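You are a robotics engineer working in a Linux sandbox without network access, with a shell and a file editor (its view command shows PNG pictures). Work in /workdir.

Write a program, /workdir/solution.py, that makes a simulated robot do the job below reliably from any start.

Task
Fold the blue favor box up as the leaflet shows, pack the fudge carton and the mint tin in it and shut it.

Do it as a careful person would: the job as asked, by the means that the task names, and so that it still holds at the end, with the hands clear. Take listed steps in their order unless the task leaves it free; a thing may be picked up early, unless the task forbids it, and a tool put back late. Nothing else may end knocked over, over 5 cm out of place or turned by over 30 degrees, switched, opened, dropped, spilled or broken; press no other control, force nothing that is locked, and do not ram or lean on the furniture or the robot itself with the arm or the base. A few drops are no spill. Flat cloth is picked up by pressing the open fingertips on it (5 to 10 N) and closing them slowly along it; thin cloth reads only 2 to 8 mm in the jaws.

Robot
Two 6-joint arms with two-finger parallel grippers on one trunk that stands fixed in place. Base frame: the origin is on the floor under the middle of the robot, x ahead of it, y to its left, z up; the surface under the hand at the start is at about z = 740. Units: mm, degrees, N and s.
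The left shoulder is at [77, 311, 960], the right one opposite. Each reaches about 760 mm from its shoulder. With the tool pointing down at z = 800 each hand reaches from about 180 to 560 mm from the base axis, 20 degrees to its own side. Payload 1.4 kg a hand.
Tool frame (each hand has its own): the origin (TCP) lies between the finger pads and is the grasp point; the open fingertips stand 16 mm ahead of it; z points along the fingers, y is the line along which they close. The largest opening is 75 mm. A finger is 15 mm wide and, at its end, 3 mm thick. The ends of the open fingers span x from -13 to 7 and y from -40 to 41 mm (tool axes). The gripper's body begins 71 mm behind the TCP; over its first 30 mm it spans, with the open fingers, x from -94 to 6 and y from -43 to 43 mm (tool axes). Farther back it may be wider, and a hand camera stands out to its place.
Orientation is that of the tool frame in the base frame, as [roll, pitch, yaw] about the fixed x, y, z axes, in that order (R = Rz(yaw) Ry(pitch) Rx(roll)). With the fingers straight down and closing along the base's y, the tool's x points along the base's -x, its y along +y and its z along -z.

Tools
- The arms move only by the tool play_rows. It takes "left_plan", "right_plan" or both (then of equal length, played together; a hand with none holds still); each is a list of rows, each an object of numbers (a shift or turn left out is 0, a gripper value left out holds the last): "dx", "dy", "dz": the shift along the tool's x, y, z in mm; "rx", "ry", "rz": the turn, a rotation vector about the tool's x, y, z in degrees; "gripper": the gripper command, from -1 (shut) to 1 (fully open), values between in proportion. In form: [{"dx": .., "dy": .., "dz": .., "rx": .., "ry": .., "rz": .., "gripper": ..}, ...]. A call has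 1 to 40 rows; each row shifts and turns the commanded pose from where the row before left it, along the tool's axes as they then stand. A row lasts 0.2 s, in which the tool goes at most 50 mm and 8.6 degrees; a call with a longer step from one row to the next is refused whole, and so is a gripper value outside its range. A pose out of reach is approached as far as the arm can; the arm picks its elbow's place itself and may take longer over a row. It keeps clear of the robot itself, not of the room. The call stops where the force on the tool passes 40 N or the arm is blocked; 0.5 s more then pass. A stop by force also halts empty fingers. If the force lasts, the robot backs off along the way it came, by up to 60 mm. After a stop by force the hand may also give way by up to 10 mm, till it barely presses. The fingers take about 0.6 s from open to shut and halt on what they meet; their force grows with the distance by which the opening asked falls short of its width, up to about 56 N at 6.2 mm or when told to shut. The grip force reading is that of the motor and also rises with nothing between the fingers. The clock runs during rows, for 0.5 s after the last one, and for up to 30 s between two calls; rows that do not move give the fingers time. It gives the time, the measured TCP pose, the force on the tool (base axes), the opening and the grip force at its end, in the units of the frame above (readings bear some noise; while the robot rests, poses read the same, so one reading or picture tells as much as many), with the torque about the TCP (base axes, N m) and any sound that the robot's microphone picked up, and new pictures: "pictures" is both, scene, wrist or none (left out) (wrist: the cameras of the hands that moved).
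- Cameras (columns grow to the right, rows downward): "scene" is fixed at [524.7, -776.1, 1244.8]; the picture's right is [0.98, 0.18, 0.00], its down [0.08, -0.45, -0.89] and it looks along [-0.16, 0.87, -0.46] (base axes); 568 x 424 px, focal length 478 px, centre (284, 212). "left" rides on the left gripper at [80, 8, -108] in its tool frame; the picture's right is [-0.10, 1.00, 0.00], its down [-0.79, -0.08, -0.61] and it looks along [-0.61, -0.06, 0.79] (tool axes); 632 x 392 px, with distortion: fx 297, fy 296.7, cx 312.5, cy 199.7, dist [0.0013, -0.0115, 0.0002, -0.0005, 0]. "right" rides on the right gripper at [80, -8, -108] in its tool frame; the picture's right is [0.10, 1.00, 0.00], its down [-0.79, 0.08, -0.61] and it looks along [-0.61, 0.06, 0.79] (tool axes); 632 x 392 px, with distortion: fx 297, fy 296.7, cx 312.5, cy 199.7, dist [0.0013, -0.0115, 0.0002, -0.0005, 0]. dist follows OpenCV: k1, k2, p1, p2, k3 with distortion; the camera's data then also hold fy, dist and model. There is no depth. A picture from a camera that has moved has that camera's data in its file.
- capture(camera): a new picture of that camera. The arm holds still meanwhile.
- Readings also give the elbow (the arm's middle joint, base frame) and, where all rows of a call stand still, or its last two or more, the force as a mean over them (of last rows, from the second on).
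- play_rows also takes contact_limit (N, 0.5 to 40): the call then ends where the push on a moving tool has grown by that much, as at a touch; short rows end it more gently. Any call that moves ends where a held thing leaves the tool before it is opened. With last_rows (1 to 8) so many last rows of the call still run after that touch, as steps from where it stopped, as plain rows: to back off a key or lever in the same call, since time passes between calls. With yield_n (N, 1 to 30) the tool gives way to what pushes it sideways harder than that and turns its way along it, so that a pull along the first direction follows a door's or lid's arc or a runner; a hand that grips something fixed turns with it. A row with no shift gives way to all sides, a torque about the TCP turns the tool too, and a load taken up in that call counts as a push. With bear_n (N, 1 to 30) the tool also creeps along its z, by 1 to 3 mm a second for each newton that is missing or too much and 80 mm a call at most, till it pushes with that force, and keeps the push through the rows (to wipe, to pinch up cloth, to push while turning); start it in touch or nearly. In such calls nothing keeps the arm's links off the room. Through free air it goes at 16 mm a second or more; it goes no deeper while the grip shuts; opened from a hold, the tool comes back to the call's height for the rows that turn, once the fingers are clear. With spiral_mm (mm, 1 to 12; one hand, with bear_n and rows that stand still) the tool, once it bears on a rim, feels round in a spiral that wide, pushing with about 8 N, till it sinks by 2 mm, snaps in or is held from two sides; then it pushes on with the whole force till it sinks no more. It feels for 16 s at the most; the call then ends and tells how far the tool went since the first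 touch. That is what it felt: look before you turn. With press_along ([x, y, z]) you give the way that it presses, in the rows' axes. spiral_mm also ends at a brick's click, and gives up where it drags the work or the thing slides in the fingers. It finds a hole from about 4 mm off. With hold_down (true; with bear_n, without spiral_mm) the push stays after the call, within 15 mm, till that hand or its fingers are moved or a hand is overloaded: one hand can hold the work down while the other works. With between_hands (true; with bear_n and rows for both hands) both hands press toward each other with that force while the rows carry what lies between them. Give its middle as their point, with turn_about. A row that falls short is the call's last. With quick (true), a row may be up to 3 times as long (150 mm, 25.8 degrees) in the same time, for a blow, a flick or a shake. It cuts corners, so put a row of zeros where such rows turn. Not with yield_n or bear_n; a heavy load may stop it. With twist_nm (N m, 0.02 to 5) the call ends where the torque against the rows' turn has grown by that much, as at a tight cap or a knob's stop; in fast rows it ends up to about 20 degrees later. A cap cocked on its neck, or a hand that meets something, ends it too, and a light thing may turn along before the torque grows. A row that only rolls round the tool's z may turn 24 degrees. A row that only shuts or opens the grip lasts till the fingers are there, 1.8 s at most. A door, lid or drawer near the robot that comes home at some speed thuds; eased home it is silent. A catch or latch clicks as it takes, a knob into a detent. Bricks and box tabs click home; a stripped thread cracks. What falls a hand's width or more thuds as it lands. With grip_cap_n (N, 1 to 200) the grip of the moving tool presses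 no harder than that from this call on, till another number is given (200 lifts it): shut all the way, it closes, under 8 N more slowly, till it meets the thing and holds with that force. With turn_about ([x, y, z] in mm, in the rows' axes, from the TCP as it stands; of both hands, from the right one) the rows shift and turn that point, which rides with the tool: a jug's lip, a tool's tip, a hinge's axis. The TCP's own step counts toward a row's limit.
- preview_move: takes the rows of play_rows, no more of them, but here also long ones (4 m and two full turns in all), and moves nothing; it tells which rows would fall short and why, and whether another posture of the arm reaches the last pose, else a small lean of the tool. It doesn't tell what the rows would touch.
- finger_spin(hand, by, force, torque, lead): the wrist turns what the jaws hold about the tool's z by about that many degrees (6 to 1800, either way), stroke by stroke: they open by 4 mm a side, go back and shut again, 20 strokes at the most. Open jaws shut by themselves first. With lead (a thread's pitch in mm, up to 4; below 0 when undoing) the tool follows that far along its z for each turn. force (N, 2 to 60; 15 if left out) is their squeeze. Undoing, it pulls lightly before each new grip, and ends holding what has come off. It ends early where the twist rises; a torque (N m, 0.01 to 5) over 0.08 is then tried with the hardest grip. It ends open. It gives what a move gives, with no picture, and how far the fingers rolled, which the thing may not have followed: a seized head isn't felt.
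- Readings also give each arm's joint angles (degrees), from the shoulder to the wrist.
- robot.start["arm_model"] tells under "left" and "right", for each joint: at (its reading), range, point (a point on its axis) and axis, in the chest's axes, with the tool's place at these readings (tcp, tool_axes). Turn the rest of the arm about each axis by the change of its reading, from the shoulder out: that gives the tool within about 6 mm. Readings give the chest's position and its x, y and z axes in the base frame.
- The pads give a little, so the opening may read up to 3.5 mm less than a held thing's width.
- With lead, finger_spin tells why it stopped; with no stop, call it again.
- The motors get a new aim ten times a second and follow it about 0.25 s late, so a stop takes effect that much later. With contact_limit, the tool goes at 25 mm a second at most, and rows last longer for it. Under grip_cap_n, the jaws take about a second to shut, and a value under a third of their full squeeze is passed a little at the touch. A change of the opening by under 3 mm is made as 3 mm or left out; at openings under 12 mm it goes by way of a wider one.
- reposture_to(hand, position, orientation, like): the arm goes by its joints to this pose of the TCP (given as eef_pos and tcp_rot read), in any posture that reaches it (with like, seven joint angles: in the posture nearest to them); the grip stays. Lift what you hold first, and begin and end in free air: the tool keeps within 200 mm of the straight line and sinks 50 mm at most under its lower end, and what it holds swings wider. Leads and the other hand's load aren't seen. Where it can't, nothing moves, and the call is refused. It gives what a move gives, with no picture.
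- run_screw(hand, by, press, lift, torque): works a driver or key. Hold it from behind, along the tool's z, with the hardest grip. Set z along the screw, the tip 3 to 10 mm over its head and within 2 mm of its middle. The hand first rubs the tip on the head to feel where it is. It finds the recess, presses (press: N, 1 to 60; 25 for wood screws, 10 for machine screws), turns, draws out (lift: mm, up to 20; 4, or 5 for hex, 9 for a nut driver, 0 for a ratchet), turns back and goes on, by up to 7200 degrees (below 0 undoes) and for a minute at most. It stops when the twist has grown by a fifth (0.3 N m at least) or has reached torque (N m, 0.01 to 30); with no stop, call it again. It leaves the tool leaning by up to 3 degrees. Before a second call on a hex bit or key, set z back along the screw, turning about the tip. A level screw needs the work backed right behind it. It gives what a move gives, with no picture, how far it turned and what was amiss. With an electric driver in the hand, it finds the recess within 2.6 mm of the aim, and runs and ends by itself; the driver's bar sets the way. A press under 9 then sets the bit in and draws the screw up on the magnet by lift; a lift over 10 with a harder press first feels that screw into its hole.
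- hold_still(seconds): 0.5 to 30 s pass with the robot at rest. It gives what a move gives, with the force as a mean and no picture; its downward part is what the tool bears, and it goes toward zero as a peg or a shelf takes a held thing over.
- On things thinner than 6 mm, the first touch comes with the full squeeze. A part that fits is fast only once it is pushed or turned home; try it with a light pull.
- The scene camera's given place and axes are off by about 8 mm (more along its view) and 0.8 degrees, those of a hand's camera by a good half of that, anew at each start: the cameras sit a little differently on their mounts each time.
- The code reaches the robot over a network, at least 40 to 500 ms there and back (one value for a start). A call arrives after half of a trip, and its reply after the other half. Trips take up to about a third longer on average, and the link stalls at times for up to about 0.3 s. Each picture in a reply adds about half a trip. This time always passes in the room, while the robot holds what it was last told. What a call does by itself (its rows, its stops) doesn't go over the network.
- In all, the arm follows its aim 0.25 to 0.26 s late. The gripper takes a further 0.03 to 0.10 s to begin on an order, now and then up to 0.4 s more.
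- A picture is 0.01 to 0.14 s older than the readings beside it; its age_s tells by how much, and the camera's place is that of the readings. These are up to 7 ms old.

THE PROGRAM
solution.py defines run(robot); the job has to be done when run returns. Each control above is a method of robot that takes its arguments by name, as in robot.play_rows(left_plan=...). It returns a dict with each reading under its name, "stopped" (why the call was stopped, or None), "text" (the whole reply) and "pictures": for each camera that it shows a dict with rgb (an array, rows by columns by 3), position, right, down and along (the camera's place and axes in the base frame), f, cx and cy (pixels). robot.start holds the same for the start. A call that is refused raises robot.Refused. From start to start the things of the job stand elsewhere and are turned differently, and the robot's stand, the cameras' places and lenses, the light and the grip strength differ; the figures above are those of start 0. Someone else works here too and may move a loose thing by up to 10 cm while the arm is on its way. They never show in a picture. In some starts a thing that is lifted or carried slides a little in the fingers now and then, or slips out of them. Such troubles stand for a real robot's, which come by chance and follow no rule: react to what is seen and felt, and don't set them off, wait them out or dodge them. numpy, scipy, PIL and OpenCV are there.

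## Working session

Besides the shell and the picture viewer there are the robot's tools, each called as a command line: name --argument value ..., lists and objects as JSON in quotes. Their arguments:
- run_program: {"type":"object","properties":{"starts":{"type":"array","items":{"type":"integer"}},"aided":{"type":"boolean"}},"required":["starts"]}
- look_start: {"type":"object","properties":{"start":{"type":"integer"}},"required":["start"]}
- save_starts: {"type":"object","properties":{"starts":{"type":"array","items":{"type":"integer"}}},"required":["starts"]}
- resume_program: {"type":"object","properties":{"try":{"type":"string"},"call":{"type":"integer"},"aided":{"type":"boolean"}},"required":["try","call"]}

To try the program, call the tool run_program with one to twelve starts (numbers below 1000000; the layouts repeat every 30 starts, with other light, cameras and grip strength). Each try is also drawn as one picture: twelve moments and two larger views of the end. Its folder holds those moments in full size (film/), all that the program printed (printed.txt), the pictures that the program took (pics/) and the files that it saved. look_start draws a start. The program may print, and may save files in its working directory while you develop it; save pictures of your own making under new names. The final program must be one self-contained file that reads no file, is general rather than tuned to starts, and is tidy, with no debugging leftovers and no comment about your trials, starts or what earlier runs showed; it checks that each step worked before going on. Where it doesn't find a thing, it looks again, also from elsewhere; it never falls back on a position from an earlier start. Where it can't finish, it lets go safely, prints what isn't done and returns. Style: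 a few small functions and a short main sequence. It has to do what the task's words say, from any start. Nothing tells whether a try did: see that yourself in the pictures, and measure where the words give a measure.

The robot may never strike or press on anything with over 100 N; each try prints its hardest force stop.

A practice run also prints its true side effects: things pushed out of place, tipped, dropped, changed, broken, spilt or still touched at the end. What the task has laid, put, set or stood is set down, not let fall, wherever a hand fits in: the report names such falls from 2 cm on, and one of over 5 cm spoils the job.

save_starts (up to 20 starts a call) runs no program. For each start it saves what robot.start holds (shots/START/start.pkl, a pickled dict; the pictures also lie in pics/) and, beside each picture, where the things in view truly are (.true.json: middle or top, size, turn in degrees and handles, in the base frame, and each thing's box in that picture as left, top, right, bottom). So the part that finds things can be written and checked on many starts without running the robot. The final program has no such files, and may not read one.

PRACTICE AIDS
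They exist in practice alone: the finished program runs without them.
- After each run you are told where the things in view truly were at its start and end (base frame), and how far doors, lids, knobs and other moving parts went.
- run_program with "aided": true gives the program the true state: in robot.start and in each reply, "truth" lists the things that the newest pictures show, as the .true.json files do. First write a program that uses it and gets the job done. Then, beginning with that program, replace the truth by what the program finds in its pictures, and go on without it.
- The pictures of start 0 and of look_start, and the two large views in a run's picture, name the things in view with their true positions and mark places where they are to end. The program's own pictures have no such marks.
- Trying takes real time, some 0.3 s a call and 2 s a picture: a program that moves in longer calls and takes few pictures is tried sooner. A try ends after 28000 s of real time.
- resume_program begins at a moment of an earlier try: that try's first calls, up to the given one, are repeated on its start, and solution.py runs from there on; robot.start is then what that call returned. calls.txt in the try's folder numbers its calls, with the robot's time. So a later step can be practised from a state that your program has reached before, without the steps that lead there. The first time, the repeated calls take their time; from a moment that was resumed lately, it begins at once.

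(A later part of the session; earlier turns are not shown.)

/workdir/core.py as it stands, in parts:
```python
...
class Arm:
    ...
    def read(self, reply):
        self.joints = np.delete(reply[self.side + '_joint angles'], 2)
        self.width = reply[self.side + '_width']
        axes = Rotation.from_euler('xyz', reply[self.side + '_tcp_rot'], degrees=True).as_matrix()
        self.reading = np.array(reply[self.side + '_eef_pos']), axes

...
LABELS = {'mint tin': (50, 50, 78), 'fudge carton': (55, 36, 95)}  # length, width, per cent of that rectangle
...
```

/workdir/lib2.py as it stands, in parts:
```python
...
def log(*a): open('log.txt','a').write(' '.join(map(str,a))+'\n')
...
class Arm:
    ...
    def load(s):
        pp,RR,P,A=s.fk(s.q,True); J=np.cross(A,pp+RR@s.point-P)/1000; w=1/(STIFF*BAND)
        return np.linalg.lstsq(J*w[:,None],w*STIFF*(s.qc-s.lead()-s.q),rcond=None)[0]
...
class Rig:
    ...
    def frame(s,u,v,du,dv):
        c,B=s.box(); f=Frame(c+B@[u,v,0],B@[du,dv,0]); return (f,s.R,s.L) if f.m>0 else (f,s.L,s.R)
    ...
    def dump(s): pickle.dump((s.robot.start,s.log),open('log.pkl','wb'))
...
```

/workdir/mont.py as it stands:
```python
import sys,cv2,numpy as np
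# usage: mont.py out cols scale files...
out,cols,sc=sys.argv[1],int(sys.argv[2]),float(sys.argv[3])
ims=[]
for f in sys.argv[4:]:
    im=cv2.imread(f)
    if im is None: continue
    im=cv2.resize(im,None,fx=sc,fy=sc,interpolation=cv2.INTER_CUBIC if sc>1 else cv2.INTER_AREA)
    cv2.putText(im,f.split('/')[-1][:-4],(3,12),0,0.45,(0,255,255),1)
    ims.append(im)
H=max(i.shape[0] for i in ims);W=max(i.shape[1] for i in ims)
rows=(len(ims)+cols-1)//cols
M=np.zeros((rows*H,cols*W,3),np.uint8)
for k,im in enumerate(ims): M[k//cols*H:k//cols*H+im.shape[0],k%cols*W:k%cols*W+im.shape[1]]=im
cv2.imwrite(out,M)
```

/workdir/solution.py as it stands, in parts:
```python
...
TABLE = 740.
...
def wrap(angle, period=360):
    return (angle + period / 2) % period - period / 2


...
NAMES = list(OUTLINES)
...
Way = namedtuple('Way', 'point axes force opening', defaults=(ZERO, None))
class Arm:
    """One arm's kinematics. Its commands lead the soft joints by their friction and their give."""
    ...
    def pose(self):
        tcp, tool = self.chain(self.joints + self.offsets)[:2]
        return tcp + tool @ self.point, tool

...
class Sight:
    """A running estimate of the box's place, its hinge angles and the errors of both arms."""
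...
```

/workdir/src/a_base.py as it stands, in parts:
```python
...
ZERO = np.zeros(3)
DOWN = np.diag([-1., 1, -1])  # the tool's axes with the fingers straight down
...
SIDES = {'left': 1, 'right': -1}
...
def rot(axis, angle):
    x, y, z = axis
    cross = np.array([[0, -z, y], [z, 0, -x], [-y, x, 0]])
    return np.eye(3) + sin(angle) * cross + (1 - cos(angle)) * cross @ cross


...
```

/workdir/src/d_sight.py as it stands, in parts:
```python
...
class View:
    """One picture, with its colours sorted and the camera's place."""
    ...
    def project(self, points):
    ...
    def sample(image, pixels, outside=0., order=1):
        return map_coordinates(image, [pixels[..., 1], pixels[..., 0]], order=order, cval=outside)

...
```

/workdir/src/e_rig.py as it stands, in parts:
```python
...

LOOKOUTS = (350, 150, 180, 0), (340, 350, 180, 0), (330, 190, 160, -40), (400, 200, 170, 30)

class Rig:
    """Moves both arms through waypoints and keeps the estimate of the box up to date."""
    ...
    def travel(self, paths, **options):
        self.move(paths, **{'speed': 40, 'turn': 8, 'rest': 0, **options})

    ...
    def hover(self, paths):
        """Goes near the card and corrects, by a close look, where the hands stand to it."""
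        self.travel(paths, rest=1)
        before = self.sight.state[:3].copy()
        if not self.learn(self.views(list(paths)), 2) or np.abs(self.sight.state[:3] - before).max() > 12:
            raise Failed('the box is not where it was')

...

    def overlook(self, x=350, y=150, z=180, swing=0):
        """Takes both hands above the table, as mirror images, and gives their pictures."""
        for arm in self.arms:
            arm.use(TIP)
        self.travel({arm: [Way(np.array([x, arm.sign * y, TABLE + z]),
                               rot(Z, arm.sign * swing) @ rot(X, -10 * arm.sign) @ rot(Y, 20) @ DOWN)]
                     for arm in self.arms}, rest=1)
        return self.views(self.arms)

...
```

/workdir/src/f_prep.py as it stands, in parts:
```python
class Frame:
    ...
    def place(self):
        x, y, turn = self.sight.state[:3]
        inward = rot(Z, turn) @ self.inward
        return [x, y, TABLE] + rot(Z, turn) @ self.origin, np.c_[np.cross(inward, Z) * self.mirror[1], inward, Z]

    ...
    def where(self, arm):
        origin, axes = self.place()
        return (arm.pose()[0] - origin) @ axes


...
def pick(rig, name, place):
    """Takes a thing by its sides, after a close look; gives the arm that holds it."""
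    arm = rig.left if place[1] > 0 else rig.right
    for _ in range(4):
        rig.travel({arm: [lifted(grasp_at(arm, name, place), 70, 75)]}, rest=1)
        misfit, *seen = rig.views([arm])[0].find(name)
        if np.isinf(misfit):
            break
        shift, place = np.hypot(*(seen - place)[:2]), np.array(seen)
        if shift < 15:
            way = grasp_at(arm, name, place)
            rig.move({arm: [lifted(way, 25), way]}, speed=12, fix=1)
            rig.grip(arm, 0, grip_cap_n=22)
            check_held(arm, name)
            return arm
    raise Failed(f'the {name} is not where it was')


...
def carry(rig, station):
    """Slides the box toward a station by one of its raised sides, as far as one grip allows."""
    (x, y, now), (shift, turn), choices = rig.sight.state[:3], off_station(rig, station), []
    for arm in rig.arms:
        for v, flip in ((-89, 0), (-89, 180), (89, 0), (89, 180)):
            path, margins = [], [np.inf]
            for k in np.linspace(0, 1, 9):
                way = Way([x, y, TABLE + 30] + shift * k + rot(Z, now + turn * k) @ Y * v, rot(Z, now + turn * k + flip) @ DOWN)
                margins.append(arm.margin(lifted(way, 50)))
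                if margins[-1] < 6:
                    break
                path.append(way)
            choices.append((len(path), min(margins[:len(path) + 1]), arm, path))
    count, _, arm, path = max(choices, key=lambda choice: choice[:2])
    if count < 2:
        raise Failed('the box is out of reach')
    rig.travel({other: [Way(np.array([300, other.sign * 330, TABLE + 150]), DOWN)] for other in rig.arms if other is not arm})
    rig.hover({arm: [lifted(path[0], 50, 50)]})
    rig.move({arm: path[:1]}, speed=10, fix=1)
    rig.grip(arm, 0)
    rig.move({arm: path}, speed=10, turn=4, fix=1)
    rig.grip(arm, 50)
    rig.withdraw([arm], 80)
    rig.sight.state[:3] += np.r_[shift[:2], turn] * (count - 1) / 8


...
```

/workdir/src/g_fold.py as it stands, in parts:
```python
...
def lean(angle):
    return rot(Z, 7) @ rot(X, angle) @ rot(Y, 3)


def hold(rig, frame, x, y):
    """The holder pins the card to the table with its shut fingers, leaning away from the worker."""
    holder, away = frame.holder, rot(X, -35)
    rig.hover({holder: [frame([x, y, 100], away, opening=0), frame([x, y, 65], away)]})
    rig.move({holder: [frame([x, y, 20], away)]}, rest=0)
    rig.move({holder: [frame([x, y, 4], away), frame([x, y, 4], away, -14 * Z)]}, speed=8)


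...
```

View /workdir/start0/pics/000_scene.png

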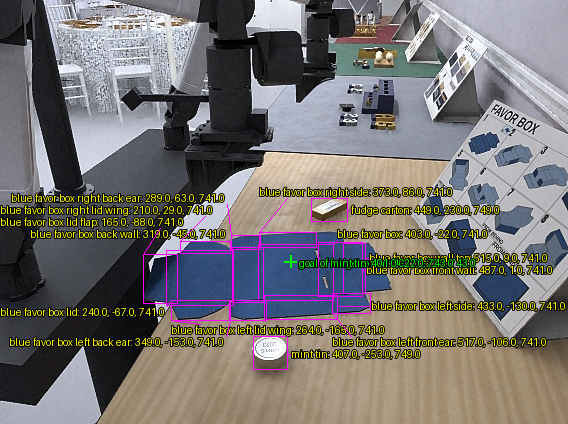

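```bash
cd /workdir; grep -n "mark\|RESUME" -A3 lib2.py | head -50; tail -5 runs/066_start13/calls.txt; ls runs/066_start13; python3 - <<'E'
import pickle
st,REC=pickle.load(open('runs/066_start13/log.pkl','rb'))
print(st.keys()); print(REC[0]['r'].keys()); 
for t in REC[0]['r']['truth'][:6]: print(t)
print(REC[0]['r']['text'][:1500])
E
```

```text
147:    def mark(s,name):
148-        pickle.dump((s.calls,s.L,s.R,s.T),open(name+'.pkl','wb')) if 0 else None
149-        st={a.side:{k:v for k,v in a.__dict__.items()} for a in (s.L,s.R)}
150:        pickle.dump((s.calls,st,s.T),open('mark_'+name+'.pkl','wb')); log('MARK',name,s.calls,'t',s.last['time'])
151-    def dump(s): pickle.dump((s.robot.start,s.log),open('log.pkl','wb'))
152:RESUME=None
153-def begin(robot):
154:    if RESUME:
155-        import base64
156:        calls,st,T=pickle.loads(base64.b64decode(RESUME)); g=Rig.__new__(Rig); g.robot=robot; g.last=robot.start; g.log=[]; g.calls=calls; g.T=T
157-        g.L,g.R=Arm.__new__(Arm),Arm.__new__(Arm); g.L.__dict__=st['left']; g.R.__dict__=st['right']; g.note(); return g
158-    g=Rig(robot); g.L.off=np.array([-0.47,0.84,-1.23,1.53,0.6,0.51]); g.R.off=np.array([-0.61,1.61,-2.46,2.77,0.1,-4.29])
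159-    for a in (g.L,g.R): a.goal=a.pose()
68 112.2 s hold_still
69 113.1 s reposture_to
70 114.9 s play_rows
71 116.8 s play_rows
72 118.6 s play_rows
calls.txt
film
film.png
log.pkl
log.txt
pics
printed.txt
solution.py
dict_keys(['stopped', 'text', 'time', 'left_eef_pos', 'left_tcp_rot', 'left_ft_force', 'left_wrist_torque', 'left_width', 'left_gripper_force', 'left_joint angles', 'left_elbow', 'right_eef_pos', 'right_tcp_rot', 'right_ft_force', 'right_wrist_torque', 'right_width', 'right_gripper_force', 'right_joint angles', 'right_elbow', 'chest position', 'chest axes', 'truth', 'pictures', 'arm_model'])
dict_keys(['stopped', 'text', 'time', 'left_eef_pos', 'left_tcp_rot', 'left_ft_force', 'left_mean force', 'left_wrist_torque', 'left_width', 'left_gripper_force', 'left_joint angles', 'left_elbow', 'right_eef_pos', 'right_tcp_rot', 'right_ft_force', 'right_mean force', 'right_wrist_torque', 'right_width', 'right_gripper_force', 'right_joint angles', 'right_elbow', "left joints allow a turn about the tool's z of", 'chest position', 'chest axes', 'truth', 'pictures'])
{'name': 'blue favor box', 'centre': [360.0, 47.0, 741.0], 'size': [173.0, 123.0, 3.0], 'yaw': -88.0, 'tilt': 0, 'foot_top_z': [740.0, 743.0]}
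{'name': 'fudge carton', 'centre': [484.0, 260.0, 749.0], 'size': [90.0, 36.0, 18.0], 'yaw': 25.0, 'tilt': 0, 'foot_top_z': [740.0, 758.0]}
{'name': 'blue favor box inside', 'top': [362.0, 47.0, 743.0], 'size': [146.0, 86.0], 'yaw': -88.0}
{'name': 'mint tin', 'centre': [432.0, -319.0, 749.0], 'size': [50.0, 50.0, 18.0], 'yaw': 113.0, 'tilt': 0, 'foot_top_z': [740.0, 758.0]}
{'name': 'blue favor box wall top', 'centre': [244.0, 44.0, 741.0], 'moves': 'turns', 'axis': [-0.03, 1.0, 0.0], 'pivot': [248.0, 44.0, 741.0], 'now': -0.0, 'shut_open': [90.0, 0.0]}
{'name': 'blue favor box inner wall', 'centre': [216.0, 43.0, 741.0], 'handles': [[199.0, 43.0, 741.0]], 'moves': 'turns', 'axis': [-0.03, 1.0, 0.0], 'pivot': [241.0, 44.0, 741.0], 'now': -0.0, 'shut_open': [90.0, 0.0]}
time: 6.0
left_eef_pos: [237.8, 57.1, 846.4]
left_tcp_rot: [-146.0, -0.4, -143.7]
left_ft_force: [1.5, 2.7, 3.0]
left_mean force: [0.67, 1.63, 3.33]
left_wrist_torque: [0.05, 0.1, -0.1]
left_width: 75.0
left_gripper_force: 0.0
left_joint angles: [41.6, -6.1, 0.0, 154.4, -1.7, 82.9, 80.2]
left_elbow: [54.1, 304.9, 1223.0]
right_eef_pos: [300.9, -403.5, 901.9]
right_tcp_rot: [-179.2, 0.0, 179.9]
right_ft_force: [-4.8, 2.2, -0.7]
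right_mean force: [-4.21, 1.98, -1.0]
right_wrist_torque: [-0.03, 0.11, -0.1]
right_width: 75.0
right_gripper_force: 0.1
right_joint angles: [-19.5, 9.2, 0.0, 112.6, 57.9, 90.8, -19.4]
right_elbow: [119.0, -321.0, 1221.0]
left joints allow a turn about the tool's z of: [140.0, -30.0]
chest position: [0.0, -0.0, 960.1]
chest axes: [[1.0, 0.0, 0.0], [0.0, 1.0, 0.0], [0.0, 0.0, 1.0]]
```

```bash
cd /workdir; python3 - <<'E'
import re
p='src/e_rig.py'; s=open(p).read()
s=s.replace("LOOKOUTS = (350, 150, 180, 0), (340, 350, 180, 0), (330, 190, 160, -40), (400, 200, 170, 30)","LOOKOUTS = (340, 160, 155, 0), (330, 340, 150, 0), (310, 190, 150, -35), (400, 200, 160, 30)")
s=s.replace("def overlook(self, x=350, y=150, z=180, swing=0):","def overlook(self, x=340, y=160, z=155, swing=0):")
s=s.replace("rot(X, -10 * arm.sign) @ rot(Y, 20) @ DOWN","rot(X, -10 * arm.sign) @ rot(Y, 12) @ DOWN")
open(p,'w').write(s)
E
python3 dry2.py
```

```text
look ((12, 'left', 4, 'overlook:99'), (199, 'overlook:99'), 15)
left side ((12, 'right', 4, 'nip:40'), (70, 'nip:42'), 54)
wing ((15, 'left', 4, 'overlook:99'), (46, 'nip:42'), 52)
front ear ((15, 'left', 4, 'fold_ear:111'), (89, 'fold_ear:114'), 43)
back ear ((11, 'left', 4, 'fold_ear:111'), (67, 'fold_ear:113'), 43)
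right side ((12, 'left', 4, 'nip:40'), (70, 'nip:42'), 54)
wing ((15, 'left', 4, 'overlook:99'), (47, 'nip:42'), 52)
front ear ((15, 'left', 4, 'overlook:99'), (68, 'fold_ear:114'), 43)
back ear ((15, 'left', 4, 'overlook:99'), (43, 'fold_ear:113'), 43)
lift_front ((15, 'left', 4, 'overlook:99'), (73, 'lift_front:130'), 47)
roll_front ((15, 'left', 4, 'overlook:99'), (39, 'roll_front:160'), 49)
fold_flap ((15, 'left', 4, 'overlook:99'), (21, 'hold:21'), 61)
raise_back ((15, 'left', 4, 'overlook:99'), (67, 'raise_back:27'), 46)
shut ((15, 'left', 4, 'overlook:99'), (38, 'tuck_flap:97'), 79)
pack ((15, 'left', 4, 'overlook:99'), (35, 'set_down:100'), 31) ((15, 'right', 4, 'overlook:99'), (-1, 'set_down:98'), 33)
carry ((14, 'left', 4, 'carry:169'), (215, 'overlook:99'), 49)
carry ((9, 'left', 6, 'carry:172'), (218, 'overlook:99'), 49)
carry ((14, 'left', 4, 'carry:169'), (155, 'carry:174'), 50)
(403, -22, 16) ((15, 'left', 4, 'overlook:99'), (139, 'drag:145'), 27)
(516, -263, -52) ((15, 'left', 4, 'overlook:99'), (139, 'drag:145'), 31)
(537, 53, -47) ((15, 'left', 4, 'overlook:99'), (145, 'drag:144'), 30)
(315, -37, -177) ((15, 'left', 4, 'overlook:99'), (139, 'drag:145'), 66)
(423, 166, -178) ((15, 'left', 4, 'overlook:99'), (147, 'drag:144'), 67)
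(499, 109, 108) ((15, 'left', 4, 'overlook:99'), (145, 'drag:145'), 53)
```

```bash
cd /workdir; python3 - <<'E'
p='src/g_fold.py'; s=open(p).read()
s=s.replace("""    rig.hover({holder: [frame([x, y, 100], away, opening=0), frame([x, y, 65], away)]})
""","""    rig.hover({holder: [frame([x, y, 110], away, opening=0), frame([x, y, 65], away)],
               frame.worker: [frame([0, -110, 120], lean(12))]})
""")
open(p,'w').write(s)
p='src/e_rig.py'; s=open(p).read()
s=s.replace('''    def overlook(self''','''    def make_room(self, arm):
        """Parks the other hand."""
        self.travel({other: [Way(np.array([300, other.sign * 330, TABLE + 150]), DOWN)]
                     for other in self.arms if other is not arm})

    def overlook(self''')
open(p,'w').write(s)
p='src/f_prep.py'; s=open(p).read()
s=s.replace("""    rig.travel({other: [Way(np.array([300, other.sign * 330, TABLE + 150]), DOWN)] for other in rig.arms if other is not arm})
""","""    rig.make_room(arm)
""")
s=s.replace("""    arm = rig.left if place[1] > 0 else rig.right
    for _ in range(4):""","""    arm = rig.left if place[1] > 0 else rig.right
    rig.make_room(arm)
    for _ in range(4):""")
open(p,'w').write(s)
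E
python3 dry2.py
cat > dev.py <<'E'


# ======== dev hooks
import pickle, base64, sys, time, traceback
np.set_printoptions(precision=0, suppress=True, linewidth=200)
def log(*a): open('log.txt','a').write(' '.join(map(str,a))+'\n')
TRUTH={}; CALLS=[0]; REC=[]; NOW=[0]; PICS=[0]; STEP=[0]; VERB=0; STOP=None; RESUME=None; KEEP=0
def short(n): return ''.join(w[0] for w in n.split()) if ' ' in n else n
def caller():
    fr=sys._getframe(2)
    while fr.f_code.co_name in('move','travel','hover','grip','withdraw','play','learn','wait','survey','_move','<listcomp>'): fr=fr.f_back
    return fr
_take=Rig.take
def take(self,reply):
    CALLS[0]+=1; NOW[0]=reply['time']; PICS[0]+=bool(reply.get('pictures'))
    TRUTH.update({t['name'].replace('blue favor box','').strip() or 'box':t for t in reply.get('truth',[])})
    for k in reply['text'].splitlines():
        if 'heard' in k or 'out of reach' in k: log('   !',k[:150])
    if reply['stopped']: log('   ! stop',reply['stopped'][:200])
    return _take(self,reply)
Rig.take=take
def truepose():
    b=TRUTH.get('box'); return b and np.array([*b['centre'][:2],b['yaw']-90])
_learn=Rig.learn
def learn(self,views,moved,folded=()):
    if KEEP: REC.append(dict(views=[(v.lens,v.arm.side,v.joints,v.mount) for v in views],moved=moved,folded=list(folded),state=self.sight.state.copy(),cov=self.sight.covariance.copy(),truth=dict(TRUTH),call=CALLS[0]))
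    t0=time.process_time(); ok=_learn(self,views,moved,folded); s=self.sight; t=truepose(); txt=''
    if t is not None:
        d=s.state[:3]-t; d[2]=wrap(d[2]); txt=f'err {d} '
        txt+=' '.join(f'{short(n)}={s[n]:.0f}/{TRUTH[n]["now"]:.0f}' for n in NAMES if n in TRUTH and 'now' in TRUTH[n] and (n in folded or abs(s[n]-TRUTH[n]['now'])>4))
    else: txt=' '.join(f'{short(n)}={s[n]:.0f}' for n in folded)
    if VERB or not ok or folded or s.match<.62: log(f'  #{CALLS[0]} {caller().f_code.co_name}',"".join(v.arm.side[0] for v in views),'ok' if ok else 'FAIL',f'{s.match:.2f}',s.state[:3],txt,f'{time.process_time()-t0:.0f}s')
    return ok
Rig.learn=learn
_mv=Rig.move
def _move(self,paths,*a,**k):
    _mv(self,paths,*a,**k)
    if VERB>1:
        fr=caller(); f=fr.f_locals.get('frame'); name=fr.f_code.co_name
        if VERB>2 or name in WATCH:
            log(f'    {CALLS[0]} {name}:{fr.f_lineno-fr.f_code.co_firstlineno}',*[f'{a.side[0]}{f.where(a) if f else a.pose()[0]} d{(a.pose()[0]-a.goal.point)@(f.place()[1] if f else np.eye(3))} w{a.width:.0f}' for a in paths],
                *[f'{short(n)}={TRUTH[n]["now"]:.0f}' for n in SHOW if n in TRUTH])
Rig.move=_move
WATCH=(); SHOW=()
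_attempt=attempt
class Done(BaseException): pass
def attempt(rig,what,step,tries=4):
    STEP[0]+=1
    if RESUME and STEP[0]<RESUME[0]: return
    if STOP and STEP[0]>STOP: raise Done
    pickle.dump((STEP[0],CALLS[0],[a.__dict__ for a in rig.arms],rig.sight.state,rig.sight.covariance,TRUTH),open(f'mark_{STEP[0]}.pkl','wb'))
    log(f'== {STEP[0]} {what} call {CALLS[0]} t {NOW[0]:.0f}')
    _attempt(rig,what,step,tries)
_recover=Rig.recover
def recover(self):
    e=sys.exc_info(); log('  TROUBLE',e[1],[f'{t.name}:{t.lineno}' for t in traceback.extract_tb(e[2])[1:-1]]); _recover(self)
Rig.recover=recover
_init=Rig.__init__
def init(self,robot):
    if not RESUME: return _init(self,robot)
    self.robot,self.sight,self.clicks=robot,Sight(),0
    self.left,self.right=self.arms=[Arm.__new__(Arm),Arm.__new__(Arm)]
    for a,d in zip(self.arms,RESUME[2]): a.__dict__=d
    CALLS[0]=RESUME[1]; self.sight.state,self.sight.covariance=RESUME[3:5]; TRUTH.update(RESUME[5])
Rig.__init__=init
Way.__reduce__=lambda s:(tuple,(tuple(s),))
_run=run
def run(robot):
    if RESUME:
        for d in RESUME[2]: d['goal']=Way(*d['goal'])
    try: _run(robot)
    except Done: pass
    finally:
        log('END call',CALLS[0],'t',NOW[0],'pics',PICS[0])
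        if KEEP: pickle.dump(REC,open('rec.pkl','wb'))
E
cat > build.sh <<'E'
#!/bin/bash
# build.sh 'python settings' [run step]
cd /workdir; cat src/*.py dev.py > solution.py; echo "$1" >> solution.py
if [ -n "$2" ]; then f=$(ls runs/$2*/mark_$3.pkl); echo "RESUME=pickle.loads(base64.b64decode('$(base64 -w0 $f)'))" >> solution.py; python3 -c "import pickle;print('resume',  '$(dirname $f)', pickle.load(open('$f','rb'))[1])"; fi
python3 -c "exec(open('solution.py').read())"
E
chmod +x build.sh; ./build.sh "VERB=1; STOP=3; KEEP=1"
cat > lg.sh <<'E'
#!/bin/bash
# lg.sh [n last runs] [exclude regex]
for d in $(ls -d /workdir/runs/*|tail -${1:-1}); do echo $d; cat $d/log.txt | sed -E 's/\.( +|\])/\1/g; s/\[ +/[/g; s/  +/ /g; s/-0\b/0/g' | grep -vE "${2:-zzzz}"; grep -A22 Traceback $d/printed.txt; done; true
E
```

```text
look ((12, 'left', 4, 'overlook:104'), (199, 'overlook:104'), 15)
left side ((12, 'right', 4, 'hold:21'), (70, 'nip:43'), 54)
wing ((15, 'left', 4, 'overlook:104'), (46, 'nip:43'), 52)
front ear ((15, 'left', 4, 'overlook:104'), (89, 'fold_ear:115'), 43)
back ear ((11, 'left', 4, 'fold_ear:112'), (67, 'fold_ear:114'), 44)
right side ((12, 'left', 4, 'hold:21'), (70, 'nip:43'), 54)
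wing ((15, 'left', 4, 'overlook:104'), (47, 'nip:43'), 52)
front ear ((15, 'left', 4, 'overlook:104'), (68, 'fold_ear:115'), 43)
back ear ((15, 'left', 4, 'overlook:104'), (43, 'fold_ear:114'), 43)
lift_front ((15, 'left', 4, 'overlook:104'), (73, 'lift_front:131'), 46)
roll_front ((15, 'left', 4, 'overlook:104'), (39, 'roll_front:161'), 49)
fold_flap ((15, 'left', 4, 'overlook:104'), (25, 'nip:43'), 61)
raise_back ((15, 'left', 4, 'overlook:104'), (67, 'raise_back:27'), 46)
shut ((15, 'left', 4, 'overlook:104'), (38, 'tuck_flap:97'), 79)
pack ((15, 'left', 4, 'overlook:104'), (194, 'set_down:96'), 32) ((15, 'left', 4, 'overlook:104'), (128, 'set_down:96'), 35)
carry ((14, 'left', 4, 'carry:170'), (215, 'overlook:104'), 49)
carry ((9, 'left', 6, 'carry:173'), (218, 'overlook:104'), 49)
carry ((14, 'left', 4, 'carry:170'), (155, 'carry:175'), 50)
(403, -22, 16) ((15, 'left', 4, 'overlook:104'), (139, 'drag:146'), 27)
(516, -263, -52) ((15, 'left', 4, 'overlook:104'), (139, 'drag:146'), 31)
(537, 53, -47) ((15, 'left', 4, 'overlook:104'), (145, 'drag:145'), 30)
(315, -37, -177) ((15, 'left', 4, 'overlook:104'), (139, 'drag:146'), 66)
(423, 166, -178) ((15, 'left', 4, 'overlook:104'), (147, 'drag:145'), 67)
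(499, 109, 108) ((15, 'left', 4, 'overlook:104'), (145, 'drag:146'), 53)
```

run_program --starts '[0]' --aided true

```text
start 0: the program ran to its end; ended at 187 s after 124 calls; force stops 0; side effects: none; picture: runs/067_start0/film.png
truly, at the start (base frame, mm): blue favor box middle [403.0, -22.0, 741.0], turned 106.0 degrees; fudge carton middle [449.0, 230.0, 749.0], turned -125.0 degrees; blue favor box inside top [401.0, -22.0, 743.0], turned 106.0 degrees; mint tin middle [407.0, -253.0, 749.0], turned -165.0 degrees; blue favor box left lid wing middle [264.0, -165.0, 741.0], turned to 0.0 degrees (shut 90.0, open 0.0); blue favor box left back ear middle [349.0, -153.0, 741.0], turned to 0.0 degrees (shut 90.0, open 0.0); blue favor box lid middle [240.0, -67.0, 741.0], turned to -0.0 degrees (shut 90.0, open 0.0); blue favor box back wall middle [319.0, -45.0, 741.0], turned to -0.0 degrees (shut 90.0, open 0.0); blue favor box left side middle [433.0, -130.0, 741.0], turned to -0.0 degrees (shut 90.0, open 0.0); blue favor box lid flap middle [165.0, -88.0, 741.0], turned to -0.0 degrees (shut 90.0, open 0.0); blue favor box right lid wing middle [210.0, 29.0, 741.0], turned to 0.0 degrees (shut 90.0, open 0.0); blue favor box left front ear middle [517.0, -106.0, 741.0], turned to -0.0 degrees (shut 90.0, open 0.0); blue favor box right back ear middle [289.0, 63.0, 741.0], turned to 0.0 degrees (shut 90.0, open 0.0); blue favor box front wall middle [487.0, 1.0, 741.0], turned to -0.0 degrees (shut 90.0, open 0.0); blue favor box right side middle [373.0, 86.0, 741.0], turned to -0.0 degrees (shut 90.0, open 0.0); blue favor box wall top middle [515.0, 9.0, 741.0], turned to -0.0 degrees (shut 90.0, open 0.0)
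truly, at the end (base frame, mm): blue favor box middle [403.0, -22.0, 741.0], turned 106.0 degrees; fudge carton middle [344.0, 440.0, 749.0], turned -179.0 degrees; blue favor box inside top [401.0, -22.0, 743.0], turned 106.0 degrees; mint tin middle [338.0, -411.0, 749.0], turned -171.0 degrees; blue favor box left side middle [433.0, -130.0, 741.0], turned to -0.0 degrees (shut 90.0, open 0.0); blue favor box left back ear middle [349.0, -153.0, 741.0], turned to 0.0 degrees (shut 90.0, open 0.0); blue favor box right front ear middle [457.0, 109.0, 741.0], turned to -0.0 degrees (shut 90.0, open 0.0); blue favor box right side middle [373.0, 86.0, 741.0], turned to -0.0 degrees (shut 90.0, open 0.0); blue favor box left front ear middle [517.0, -106.0, 741.0], turned to -0.0 degrees (shut 90.0, open 0.0); blue favor box left lid wing middle [264.0, -165.0, 741.0], turned to 0.0 degrees (shut 90.0, open 0.0); blue favor box back wall middle [319.0, -45.0, 741.0], turned to -0.0 degrees (shut 90.0, open 0.0); blue favor box right back ear middle [289.0, 63.0, 741.0], turned to 0.0 degrees (shut 90.0, open 0.0); blue favor box front wall middle [487.0, 1.0, 741.0], turned to -0.0 degrees (shut 90.0, open 0.0); blue favor box wall top middle [515.0, 9.0, 741.0], turned to -0.0 degrees (shut 90.0, open 0.0); blue favor box lid middle [240.0, -67.0, 741.0], turned to -0.0 degrees (shut 90.0, open 0.0); blue favor box inner wall middle [542.0, 17.0, 741.0], turned to -0.0 degrees (shut 90.0, open 0.0)
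truly, parts that move: blue favor box left lid wing turns from 90 (shut) to 0 (open) degrees: 0 at the start, 0 to 0 on the way, 0 at the end; blue favor box left back ear turns from 90 (shut) to 0 (open) degrees: 0 at the start, 0 to 0 on the way, 0 at the end; blue favor box lid turns from 90 (shut) to 0 (open) degrees: -0 at the start, -0 to -0 on the way, -0 at the end; blue favor box back wall turns from 90 (shut) to 0 (open) degrees: -0 at the start, -0 to -0 on the way, -0 at the end; blue favor box left side turns from 90 (shut) to 0 (open) degrees: -0 at the start, -0 to -0 on the way, -0 at the end; blue favor box lid flap turns from 90 (shut) to 0 (open) degrees: -0 at the start, -0 to -0 on the way, -0 at the end; blue favor box right lid wing turns from 90 (shut) to 0 (open) degrees: 0 at the start, 0 to 0 on the way, 0 at the end; blue favor box left front ear turns from 90 (shut) to 0 (open) degrees: -0 at the start, -0 to -0 on the way, -0 at the end
Trouble while trying to set the fudge carton aside: the fudge carton is not to be seen
Trouble while trying to set the fudge carton aside: the fudge carton is not to be seen
Trouble while trying to set the fudge carton aside: the fudge carton is not to be seen
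Trouble while trying to set the fudge carton aside: the fudge carton is not to be seen
Trouble while trying to set the fudge carton aside: the fudge carton is not to be seen
The job is not finished: could not set the fudge carton aside.
```

```bash
cd /workdir; ./lg.sh
```

```text
/workdir/runs/067_start0
== 1 find the blank call 0 t 0
 #10 calibrate l ok 0.90 [380 -21 13] err [-23 1 -3] 2s
 #10 calibrate r ok 0.89 [389 -19 14] err [-14 3 -2] 0s
 #10 calibrate r ok 0.92 [389 -21 15] err [-14 1 -1] 0s
 #10 calibrate l ok 0.90 [390 -21 15] err [-13 1 -1] 0s
 #10 calibrate r ok 0.90 [391 -22 15] err [-12 0 -1] 0s
 #10 calibrate r ok 0.82 [391 -23 15] err [-12 -1 -1] 0s
 #10 calibrate l ok 0.85 [389 -22 15] err [-14 0 -1] 0s
 #10 calibrate l ok 0.86 [390 -23 15] err [-13 -1 -1] 0s
== 2 set the mint tin aside call 10 t 15
== 3 set the fudge carton aside call 31 t 52
 TROUBLE the fudge carton is not to be seen ['<lambda>:1131', 'set_aside:744']
 TROUBLE the fudge carton is not to be seen ['<lambda>:1131', 'set_aside:744']
 TROUBLE the fudge carton is not to be seen ['<lambda>:1131', 'set_aside:744']
 TROUBLE the fudge carton is not to be seen ['<lambda>:1131', 'set_aside:744']
 TROUBLE the fudge carton is not to be seen ['<lambda>:1131', 'set_aside:744']
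END call 124 t 186.9 pics 35
```

```bash
cd /workdir; ls runs/067_start0/pics | grep png | tr '\n' ' '; f=$(ls runs/067_start0/pics/*left.png | tail -4); f0=$(ls runs/067_start0/pics/*right.png | tail -4|head -2); python3 mont.py v/a.png 3 0.75 $f $f0
```

```text
000_left.png 000_right.png 000_scene.png 004_left.png 004_right.png 007_left.png 007_right.png 009_left.png 009_right.png 012_left.png 012_right.png 015_left.png 015_right.png 017_left.png 017_right.png 021_right.png 036_left.png 036_right.png 039_left.png 039_right.png 041_left.png 041_right.png 044_left.png 044_right.png 046_left.png 046_right.png 049_left.png 049_right.png 051_left.png 051_right.png 055_left.png 070_left.png 070_right.png 073_left.png 073_right.png 075_left.png 075_right.png 078_left.png 078_right.png 087_left.png 087_right.png 090_left.png 090_right.png 092_left.png 092_right.png 095_left.png 095_right.png 104_left.png 104_right.png 106_left.png 106_right.png 109_left.png 109_right.png 111_left.png 111_right.png 120_left.png 120_right.png 123_left.png 123_right.png 125_left.png 125_right.png 127_left.png 127_right.png 136_left.png 136_right.png 139_left.png 139_right.png 141_left.png 141_right.png 143_left.png 143_right.png 
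```

View /workdir/v/a.png

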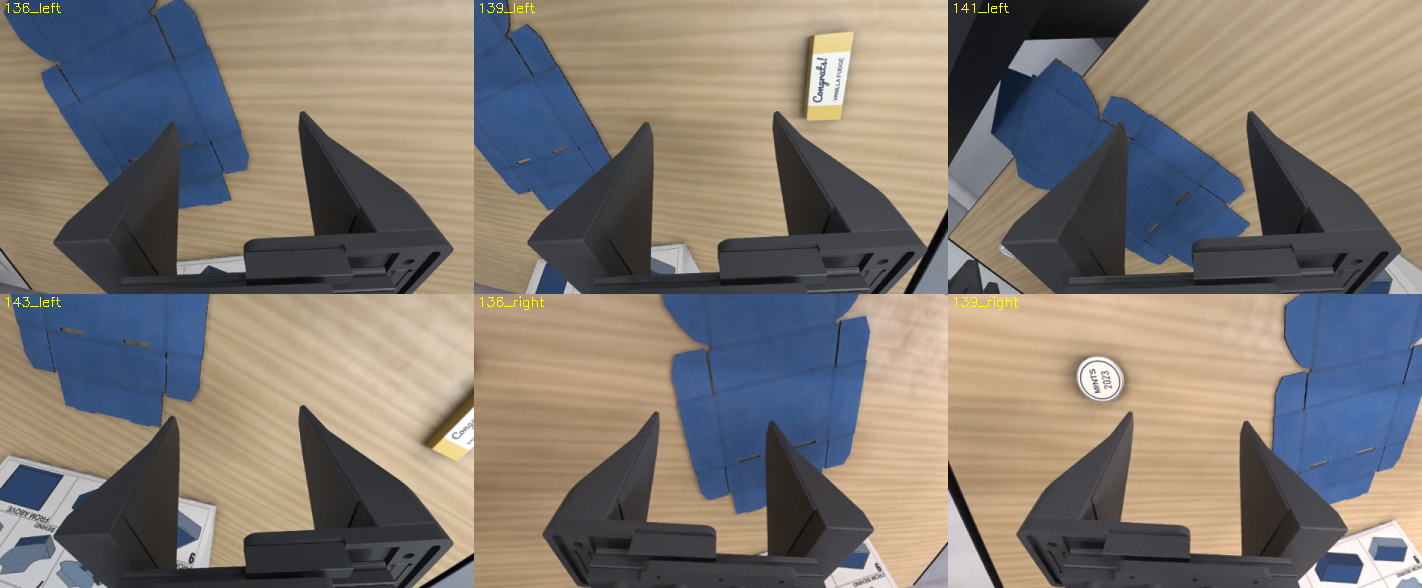

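```bash
cd /workdir; cat t8.py; echo ----; cat t9.py; echo ----; cat t3.py | head -40; cat runs/067_start0/pics/139_left.json; ls runs/067_start0
```

```text
import pickle,json,glob,time
exec(open('t3.py').read().split("if __name__")[0])
n=0
for i in range(30):
    st=pickle.load(open(f'shots/{i}/start.pkl','rb')); o=f'{i}'
    for side in SIDES:
        A=Arm(st,side); v=View(st['pictures'][side],A); v.aim(np.zeros(18)); T={t['name']:t for t in json.load(open(f'shots/{i}/pics/000_{side}.true.json'))['things']}
        for name in LABELS:
            t0=time.time(); f=v.find(name); t=T.get(name)
            if f is None: o+=f' {side[0]}{name[0]}-' if t else ''
            elif not t: o+=f' {side[0]}{name[0]} FALSE {f}'
            else: o+=f" {side[0]}{name[0]}({np.hypot(*(f[:2]-t['centre'][:2])):.0f}"+(f",{wrap(f[2]-t['yaw'],180):.0f})" if name[0]=='f' else ')')
    print(o,end=' | ')
print(time.time()-t0)
for run in ('065_start4','066_start13','066_start22'):
  st,rec=pickle.load(open(f'runs/{run}/log.pkl','rb')); T={t['name']:t for t in st['truth']}; b=T['blue favor box']; true=np.r_[b['centre'][:2],b['yaw']-90]; S=Sight(); V=[]
  for k,side in enumerate(SIDES):
    A=Arm(st,side); V.append([])
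    for e in rec:
        if side in e['r']['pictures']: A.read(e['r']); A.way=e['way'][k]; V[-1].append(View(e['r']['pictures'][side],A))
    S.sight_fingers(V[-1][:3])
  inn=[];t0=time.time();F={n:[] for n in LABELS}
  for v in [v for p in zip(*V) for v in p]:
    S.arrange(S.state,[v]); loc=lambda:(v.tcp-[*S.state[:2],0])@rot(Z,S.state[2]); e0=loc(); ok=S.observe([v],0); S.arrange(S.state,[v]); inn.append(np.linalg.norm(loc()-e0) if ok else -1)
    for n in LABELS:
        f=v.find(n)
        if f is not None: F[n].append(np.hypot(*(f[:2]-T[n]['centre'][:2]-S.state[:2]+true[:2])))
  print(run,S.state[:3]-true,np.round(inn,1),time.time()-t0,{k:np.round(v) for k,v in F.items()})
----
import pickle,json,glob,time
exec(open('t3.py').read().split("if __name__")[0])
R={};Q=[];ims=[]
for run in ('065_start4','066_start13','066_start22'):
  st,rec=pickle.load(open(f'runs/{run}/log.pkl','rb')); T={t['name']:t for t in st['truth']}; b=T['blue favor box']; true=np.r_[b['centre'][:2],b['yaw']-90]; S=Sight(); V=[]; S.state[:3]=true; S.forget([0,1,2],[5,5,1])
  for k,side in enumerate(SIDES):
    A=Arm(st,side); V.append([])
    for e in rec:
        if side in e['r']['pictures']: A.read(e['r']); A.way=e['way'][k]; V[-1].append(View(e['r']['pictures'][side],A))
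    S.sight_fingers(V[-1][:3])
  for v in [v for p in zip(*V) for v in p]:
    S.observe([v],0); Q.append(S.match); pl=S.arrange(S.state,[v]); r,p,o,off=v.edges(CARD.rims,pl,3)
    P=CARD.put(r,pl); n=np.cross(r[:,4:],Z)
    for a,b_,c,d,e in zip(r,n,P,o,off):
        if np.isfinite(e):
            i=int(a[0]); k=np.argmin(np.abs(CARD.planes[i,2:,:3]@[a[1],a[2],0]-CARD.planes[i,2:,3])); N=pl[0][i]@CARD.planes[i,k+2,:3]; s=(v.project(c+N)-v.project(c))@d
            R.setdefault((NAMES[i].replace('left ','').replace('right ',''),int(k)),[]).append((e/s,a[3]))
    f=v.find('mint tin')
    if f is not None and np.hypot(*(f[:2]-T['mint tin']['centre'][:2]))>50:
        q=v.project(np.r_[f[:2],758]).astype(int); im=cv2.copyMakeBorder(v.lens['rgb'][...,::-1],60,60,60,60,0)[q[1]:q[1]+120,q[0]:q[0]+120]; ims.append(im); print('false',f)
print(np.percentile(Q,[0,5,25,50,100]))
for k,v in sorted(R.items()):
    v=np.array(v); print(k,len(v),'top %.2f'%np.median(v[v[:,1]>0,0]),'bottom %.2f'%np.median(v[v[:,1]<0,0]) if (v[:,1]<0).any() else '')
cv2.imwrite('v/m.png',np.hstack(ims))
----
import pickle,sys,time
exec(open('core.py').read())
np.set_printoptions(precision=2,suppress=True,linewidth=200)
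def draw(S,state,v,reach=4,sc=2):
    pl=S.arrange(state,[v]); r,p,o,off=v.edges(CARD.rims,pl,reach)
    im=cv2.resize(v.lens['rgb'][...,::-1].copy(),None,fx=sc,fy=sc,interpolation=cv2.INTER_CUBIC)
    for q,f in zip(p,off): cv2.circle(im,tuple(((q+.5)*sc).astype(int)),2,(0,0,255) if np.isnan(f) else (0,255,0) if abs(f)<1.5 else (0,255,255),-1)
    return im
if __name__=='__main__':
  print(len(CARD.rims),len(CARD.faces))
  st,log=pickle.load(open('runs/006_start0/log.pkl','rb')); S=Sight(); A=Arm(st,'right')
  t=time.time(); v=View(st['pictures']['scene']); S.state[:3]=S.search([v],[250,400,180]); print(S.state[:3],time.time()-t)
  S.forget(np.arange(3),[15,15,3])
  for e in log:
    r=e['r']
    if r.get('pictures') and 'right' in r['pictures']:
        A.read(r); v=View(r['pictures']['right'],A); t=time.time(); S.loosen([v],0); x=S.state.copy(); x[:3]=S.search([v],[50,50,10]); t1=time.time()
        x,C,q=S.fit(x,[v],(24,16,10,6,4,3)); E=S.ERRORS['right']; S.arrange(S.state,[v]); e0=v.tcp; S.arrange(x,[v]); S.state,S.covariance=x,C
        print(f'{q:.2f} {t1-t:.1f} {time.time()-t1:.1f}',x[:3],x[E[:6]],v.tcp-e0)
  print(x[E]); cv2.imwrite('v/m.png',draw(S,x,v))
{"position": [284.6, 375.6, 1026.9], "right": [0.104, 0.9731, -0.2054], "down": [0.8824, 0.005, 0.4704], "along": [0.4589, -0.2302, -0.8582], "f": 297.0, "cx": 312.5, "cy": 199.7, "fy": 296.7, "dist": [0.0013, -0.0115, 0.0002, -0.0005, 0], "model": "radial", "age_s": 0.032}calls.txt
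film
film.png
log.txt
mark_1.pkl
mark_2.pkl
mark_3.pkl
pics
printed.txt
rec.pkl
solution.py
```

```bash
cd /workdir; cat > tf.py <<'E'
import pickle,json,glob,time,sys,re
exec(''.join(open(f).read() for f in sorted(glob.glob('src/[a-d]*.py'))))
np.set_printoptions(precision=2,suppress=True,linewidth=200)
def picview(png):
    d=json.load(open(png[:-4]+'.json')); d={k:np.array(v) if isinstance(v,list) else v for k,v in d.items()}; d['rgb']=cv2.imread(png)[...,::-1].copy()
    class A: joints=np.zeros(6); BACKLASH=0; way=0; reading=(ZERO,np.eye(3))
    v=View(d,A); v.eye,v.axes=v.mount; return v
if __name__=='__main__':
    v=picview('runs/067_start0/pics/139_left.png')
    grid = np.stack(np.meshgrid(np.arange(250, 450, 1.5), np.arange(380, 520, 1.5), [TABLE + 19]), -1)[:, :, 0]
    b=v.sample(v.blue,v.project(grid)); print((b[::5,::5]*100).astype(int))
    ims=[]
    for i in range(30):
        for side in SIDES:
            T={t['name']:t for t in json.load(open(f'shots/{i}/pics/000_{side}.true.json'))['things']}
            v=picview(f'shots/{i}/pics/000_{side}.png')
            for n in LABELS:
                if n in T:
                    g=np.stack(np.meshgrid(np.arange(-70,70,1.),np.arange(-70,70,1.),[19]),-1)[:,:,0]+[*T[n]['centre'][:2],TABLE]
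                    ims.append(cv2.remap(v.lens['rgb'][...,::-1],*v.project(g).astype(np.float32).transpose(2,0,1),1))
    ims+=[ims[0]*0]*(-len(ims)%10); cv2.imwrite('v/a.png',np.vstack([np.hstack(ims[k:k+10]) for k in range(0,len(ims),10)]))
E
python3 tf.py
```

```text
[[  0   0 -13 -11 -11 -12 -11 -12 -13 -12 -12 -12 -13 -13 -13 -13 -14 -16 -13 -14 -15 -14 -15 -13 -13 -15 -14]
 [  0   0 -12 -11 -10 -11 -11 -12 -13 -12 -12 -12 -12 -13 -12 -14 -14 -15 -12 -13 -14 -14 -15 -13 -13 -15 -14]
 [  0   0 -12 -11 -11 -12 -11 -11 -13 -11 -12 -12 -12 -13 -12 -14 -14   0  -1  -6  -6  -6  -6  -7  -9 -13 -13]
 [  0   0 -11 -11 -10 -12 -11 -11 -12 -11 -12 -12 -12 -13 -12 -14 -13 -15   0   2  -1  -5  -5  -5  -5  -5  -5]
 [  0   0 -11 -11 -10 -11 -10 -10 -13 -11 -11 -13 -12 -14 -13 -15 -13 -15 -14  -4   3   2  -4  -5  -4  -5  -5]
 [  0   0   0 -12 -10 -11 -10 -11 -12 -12 -11 -13 -12 -15 -14 -15 -14 -15 -14 -13  -7   3   3   1  -4  -4  -4]
 [  0   0   0 -11 -11 -12 -12 -28 -27 -25 -25 -25 -24 -25 -24 -24 -25 -26 -16 -13 -15  -9   3   3   3   0  -4]
 [  0   0   0 -12 -10 -11 -15 -19 -21   2   0   0   0   0   0   3 -16 -28 -27 -13 -15 -13  -5   3   3   3   3]
 [  0   0   0 -12 -10 -10 -14 -19 -21   0   6   7   7   6   7   3 -16 -28 -27 -13 -15 -13 -15   1   3   3   3]
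 [  0   0   0 -12 -10  -9 -15 -19 -21   0   0   0   0   0   0   0 -16 -28 -27 -13 -15 -13 -15 -14   3   3   3]
 [  0   0   0 -12 -10 -10 -15 -18 -21   0   2   3   1   1   4   3 -17 -28 -27 -12 -14 -13 -14 -15 -11   3   3]
 [  0   0   0 -12 -10 -11 -13 -16 -17  -1  -1  -1  -1  -1  -1  -1 -15 -24 -24 -12 -14 -14 -14 -15 -14  -7   3]
 [  0   0   0 -12 -12 -11 -12 -10 -12 -12 -11 -13 -12 -13 -13 -12 -13 -12 -14 -12 -14 -14 -14 -16 -14 -13   0]
 [  0   0   0 -11 -11 -12 -13 -10 -12 -13 -11 -14 -12 -13 -13 -13 -14 -12 -14 -12 -13 -14 -13 -15 -14 -14 -15]
 [  0   0   0   0 -13 -12 -12 -11 -12 -12 -12 -13 -12 -13 -13 -12 -14 -12 -14 -13 -13 -14 -13 -15 -14 -14 -15]
 [  0   0   0   0 -13 -12 -13 -11 -11 -13 -11 -13 -12 -13 -13 -12 -14 -12 -13 -13 -13 -14 -13 -14 -15 -14 -14]
 [  0   0   0   0 -13 -11 -12 -11 -11 -13 -11 -13 -12 -12 -13 -12 -15 -13 -13 -13 -13 -15 -13 -15 -15 -14 -14]
 [  0   0   0   0 -13 -11 -12 -11 -11 -12 -11 -12 -12 -12 -13 -12 -14 -13 -13 -14 -13 -15 -13 -14 -15 -14 -14]
 [  0   0   0   0 -12 -11 -11 -12 -10 -12 -11 -12 -12 -12 -13 -12 -13 -13 -13 -14 -13 -15 -13 -14 -16 -14 -14]]
```

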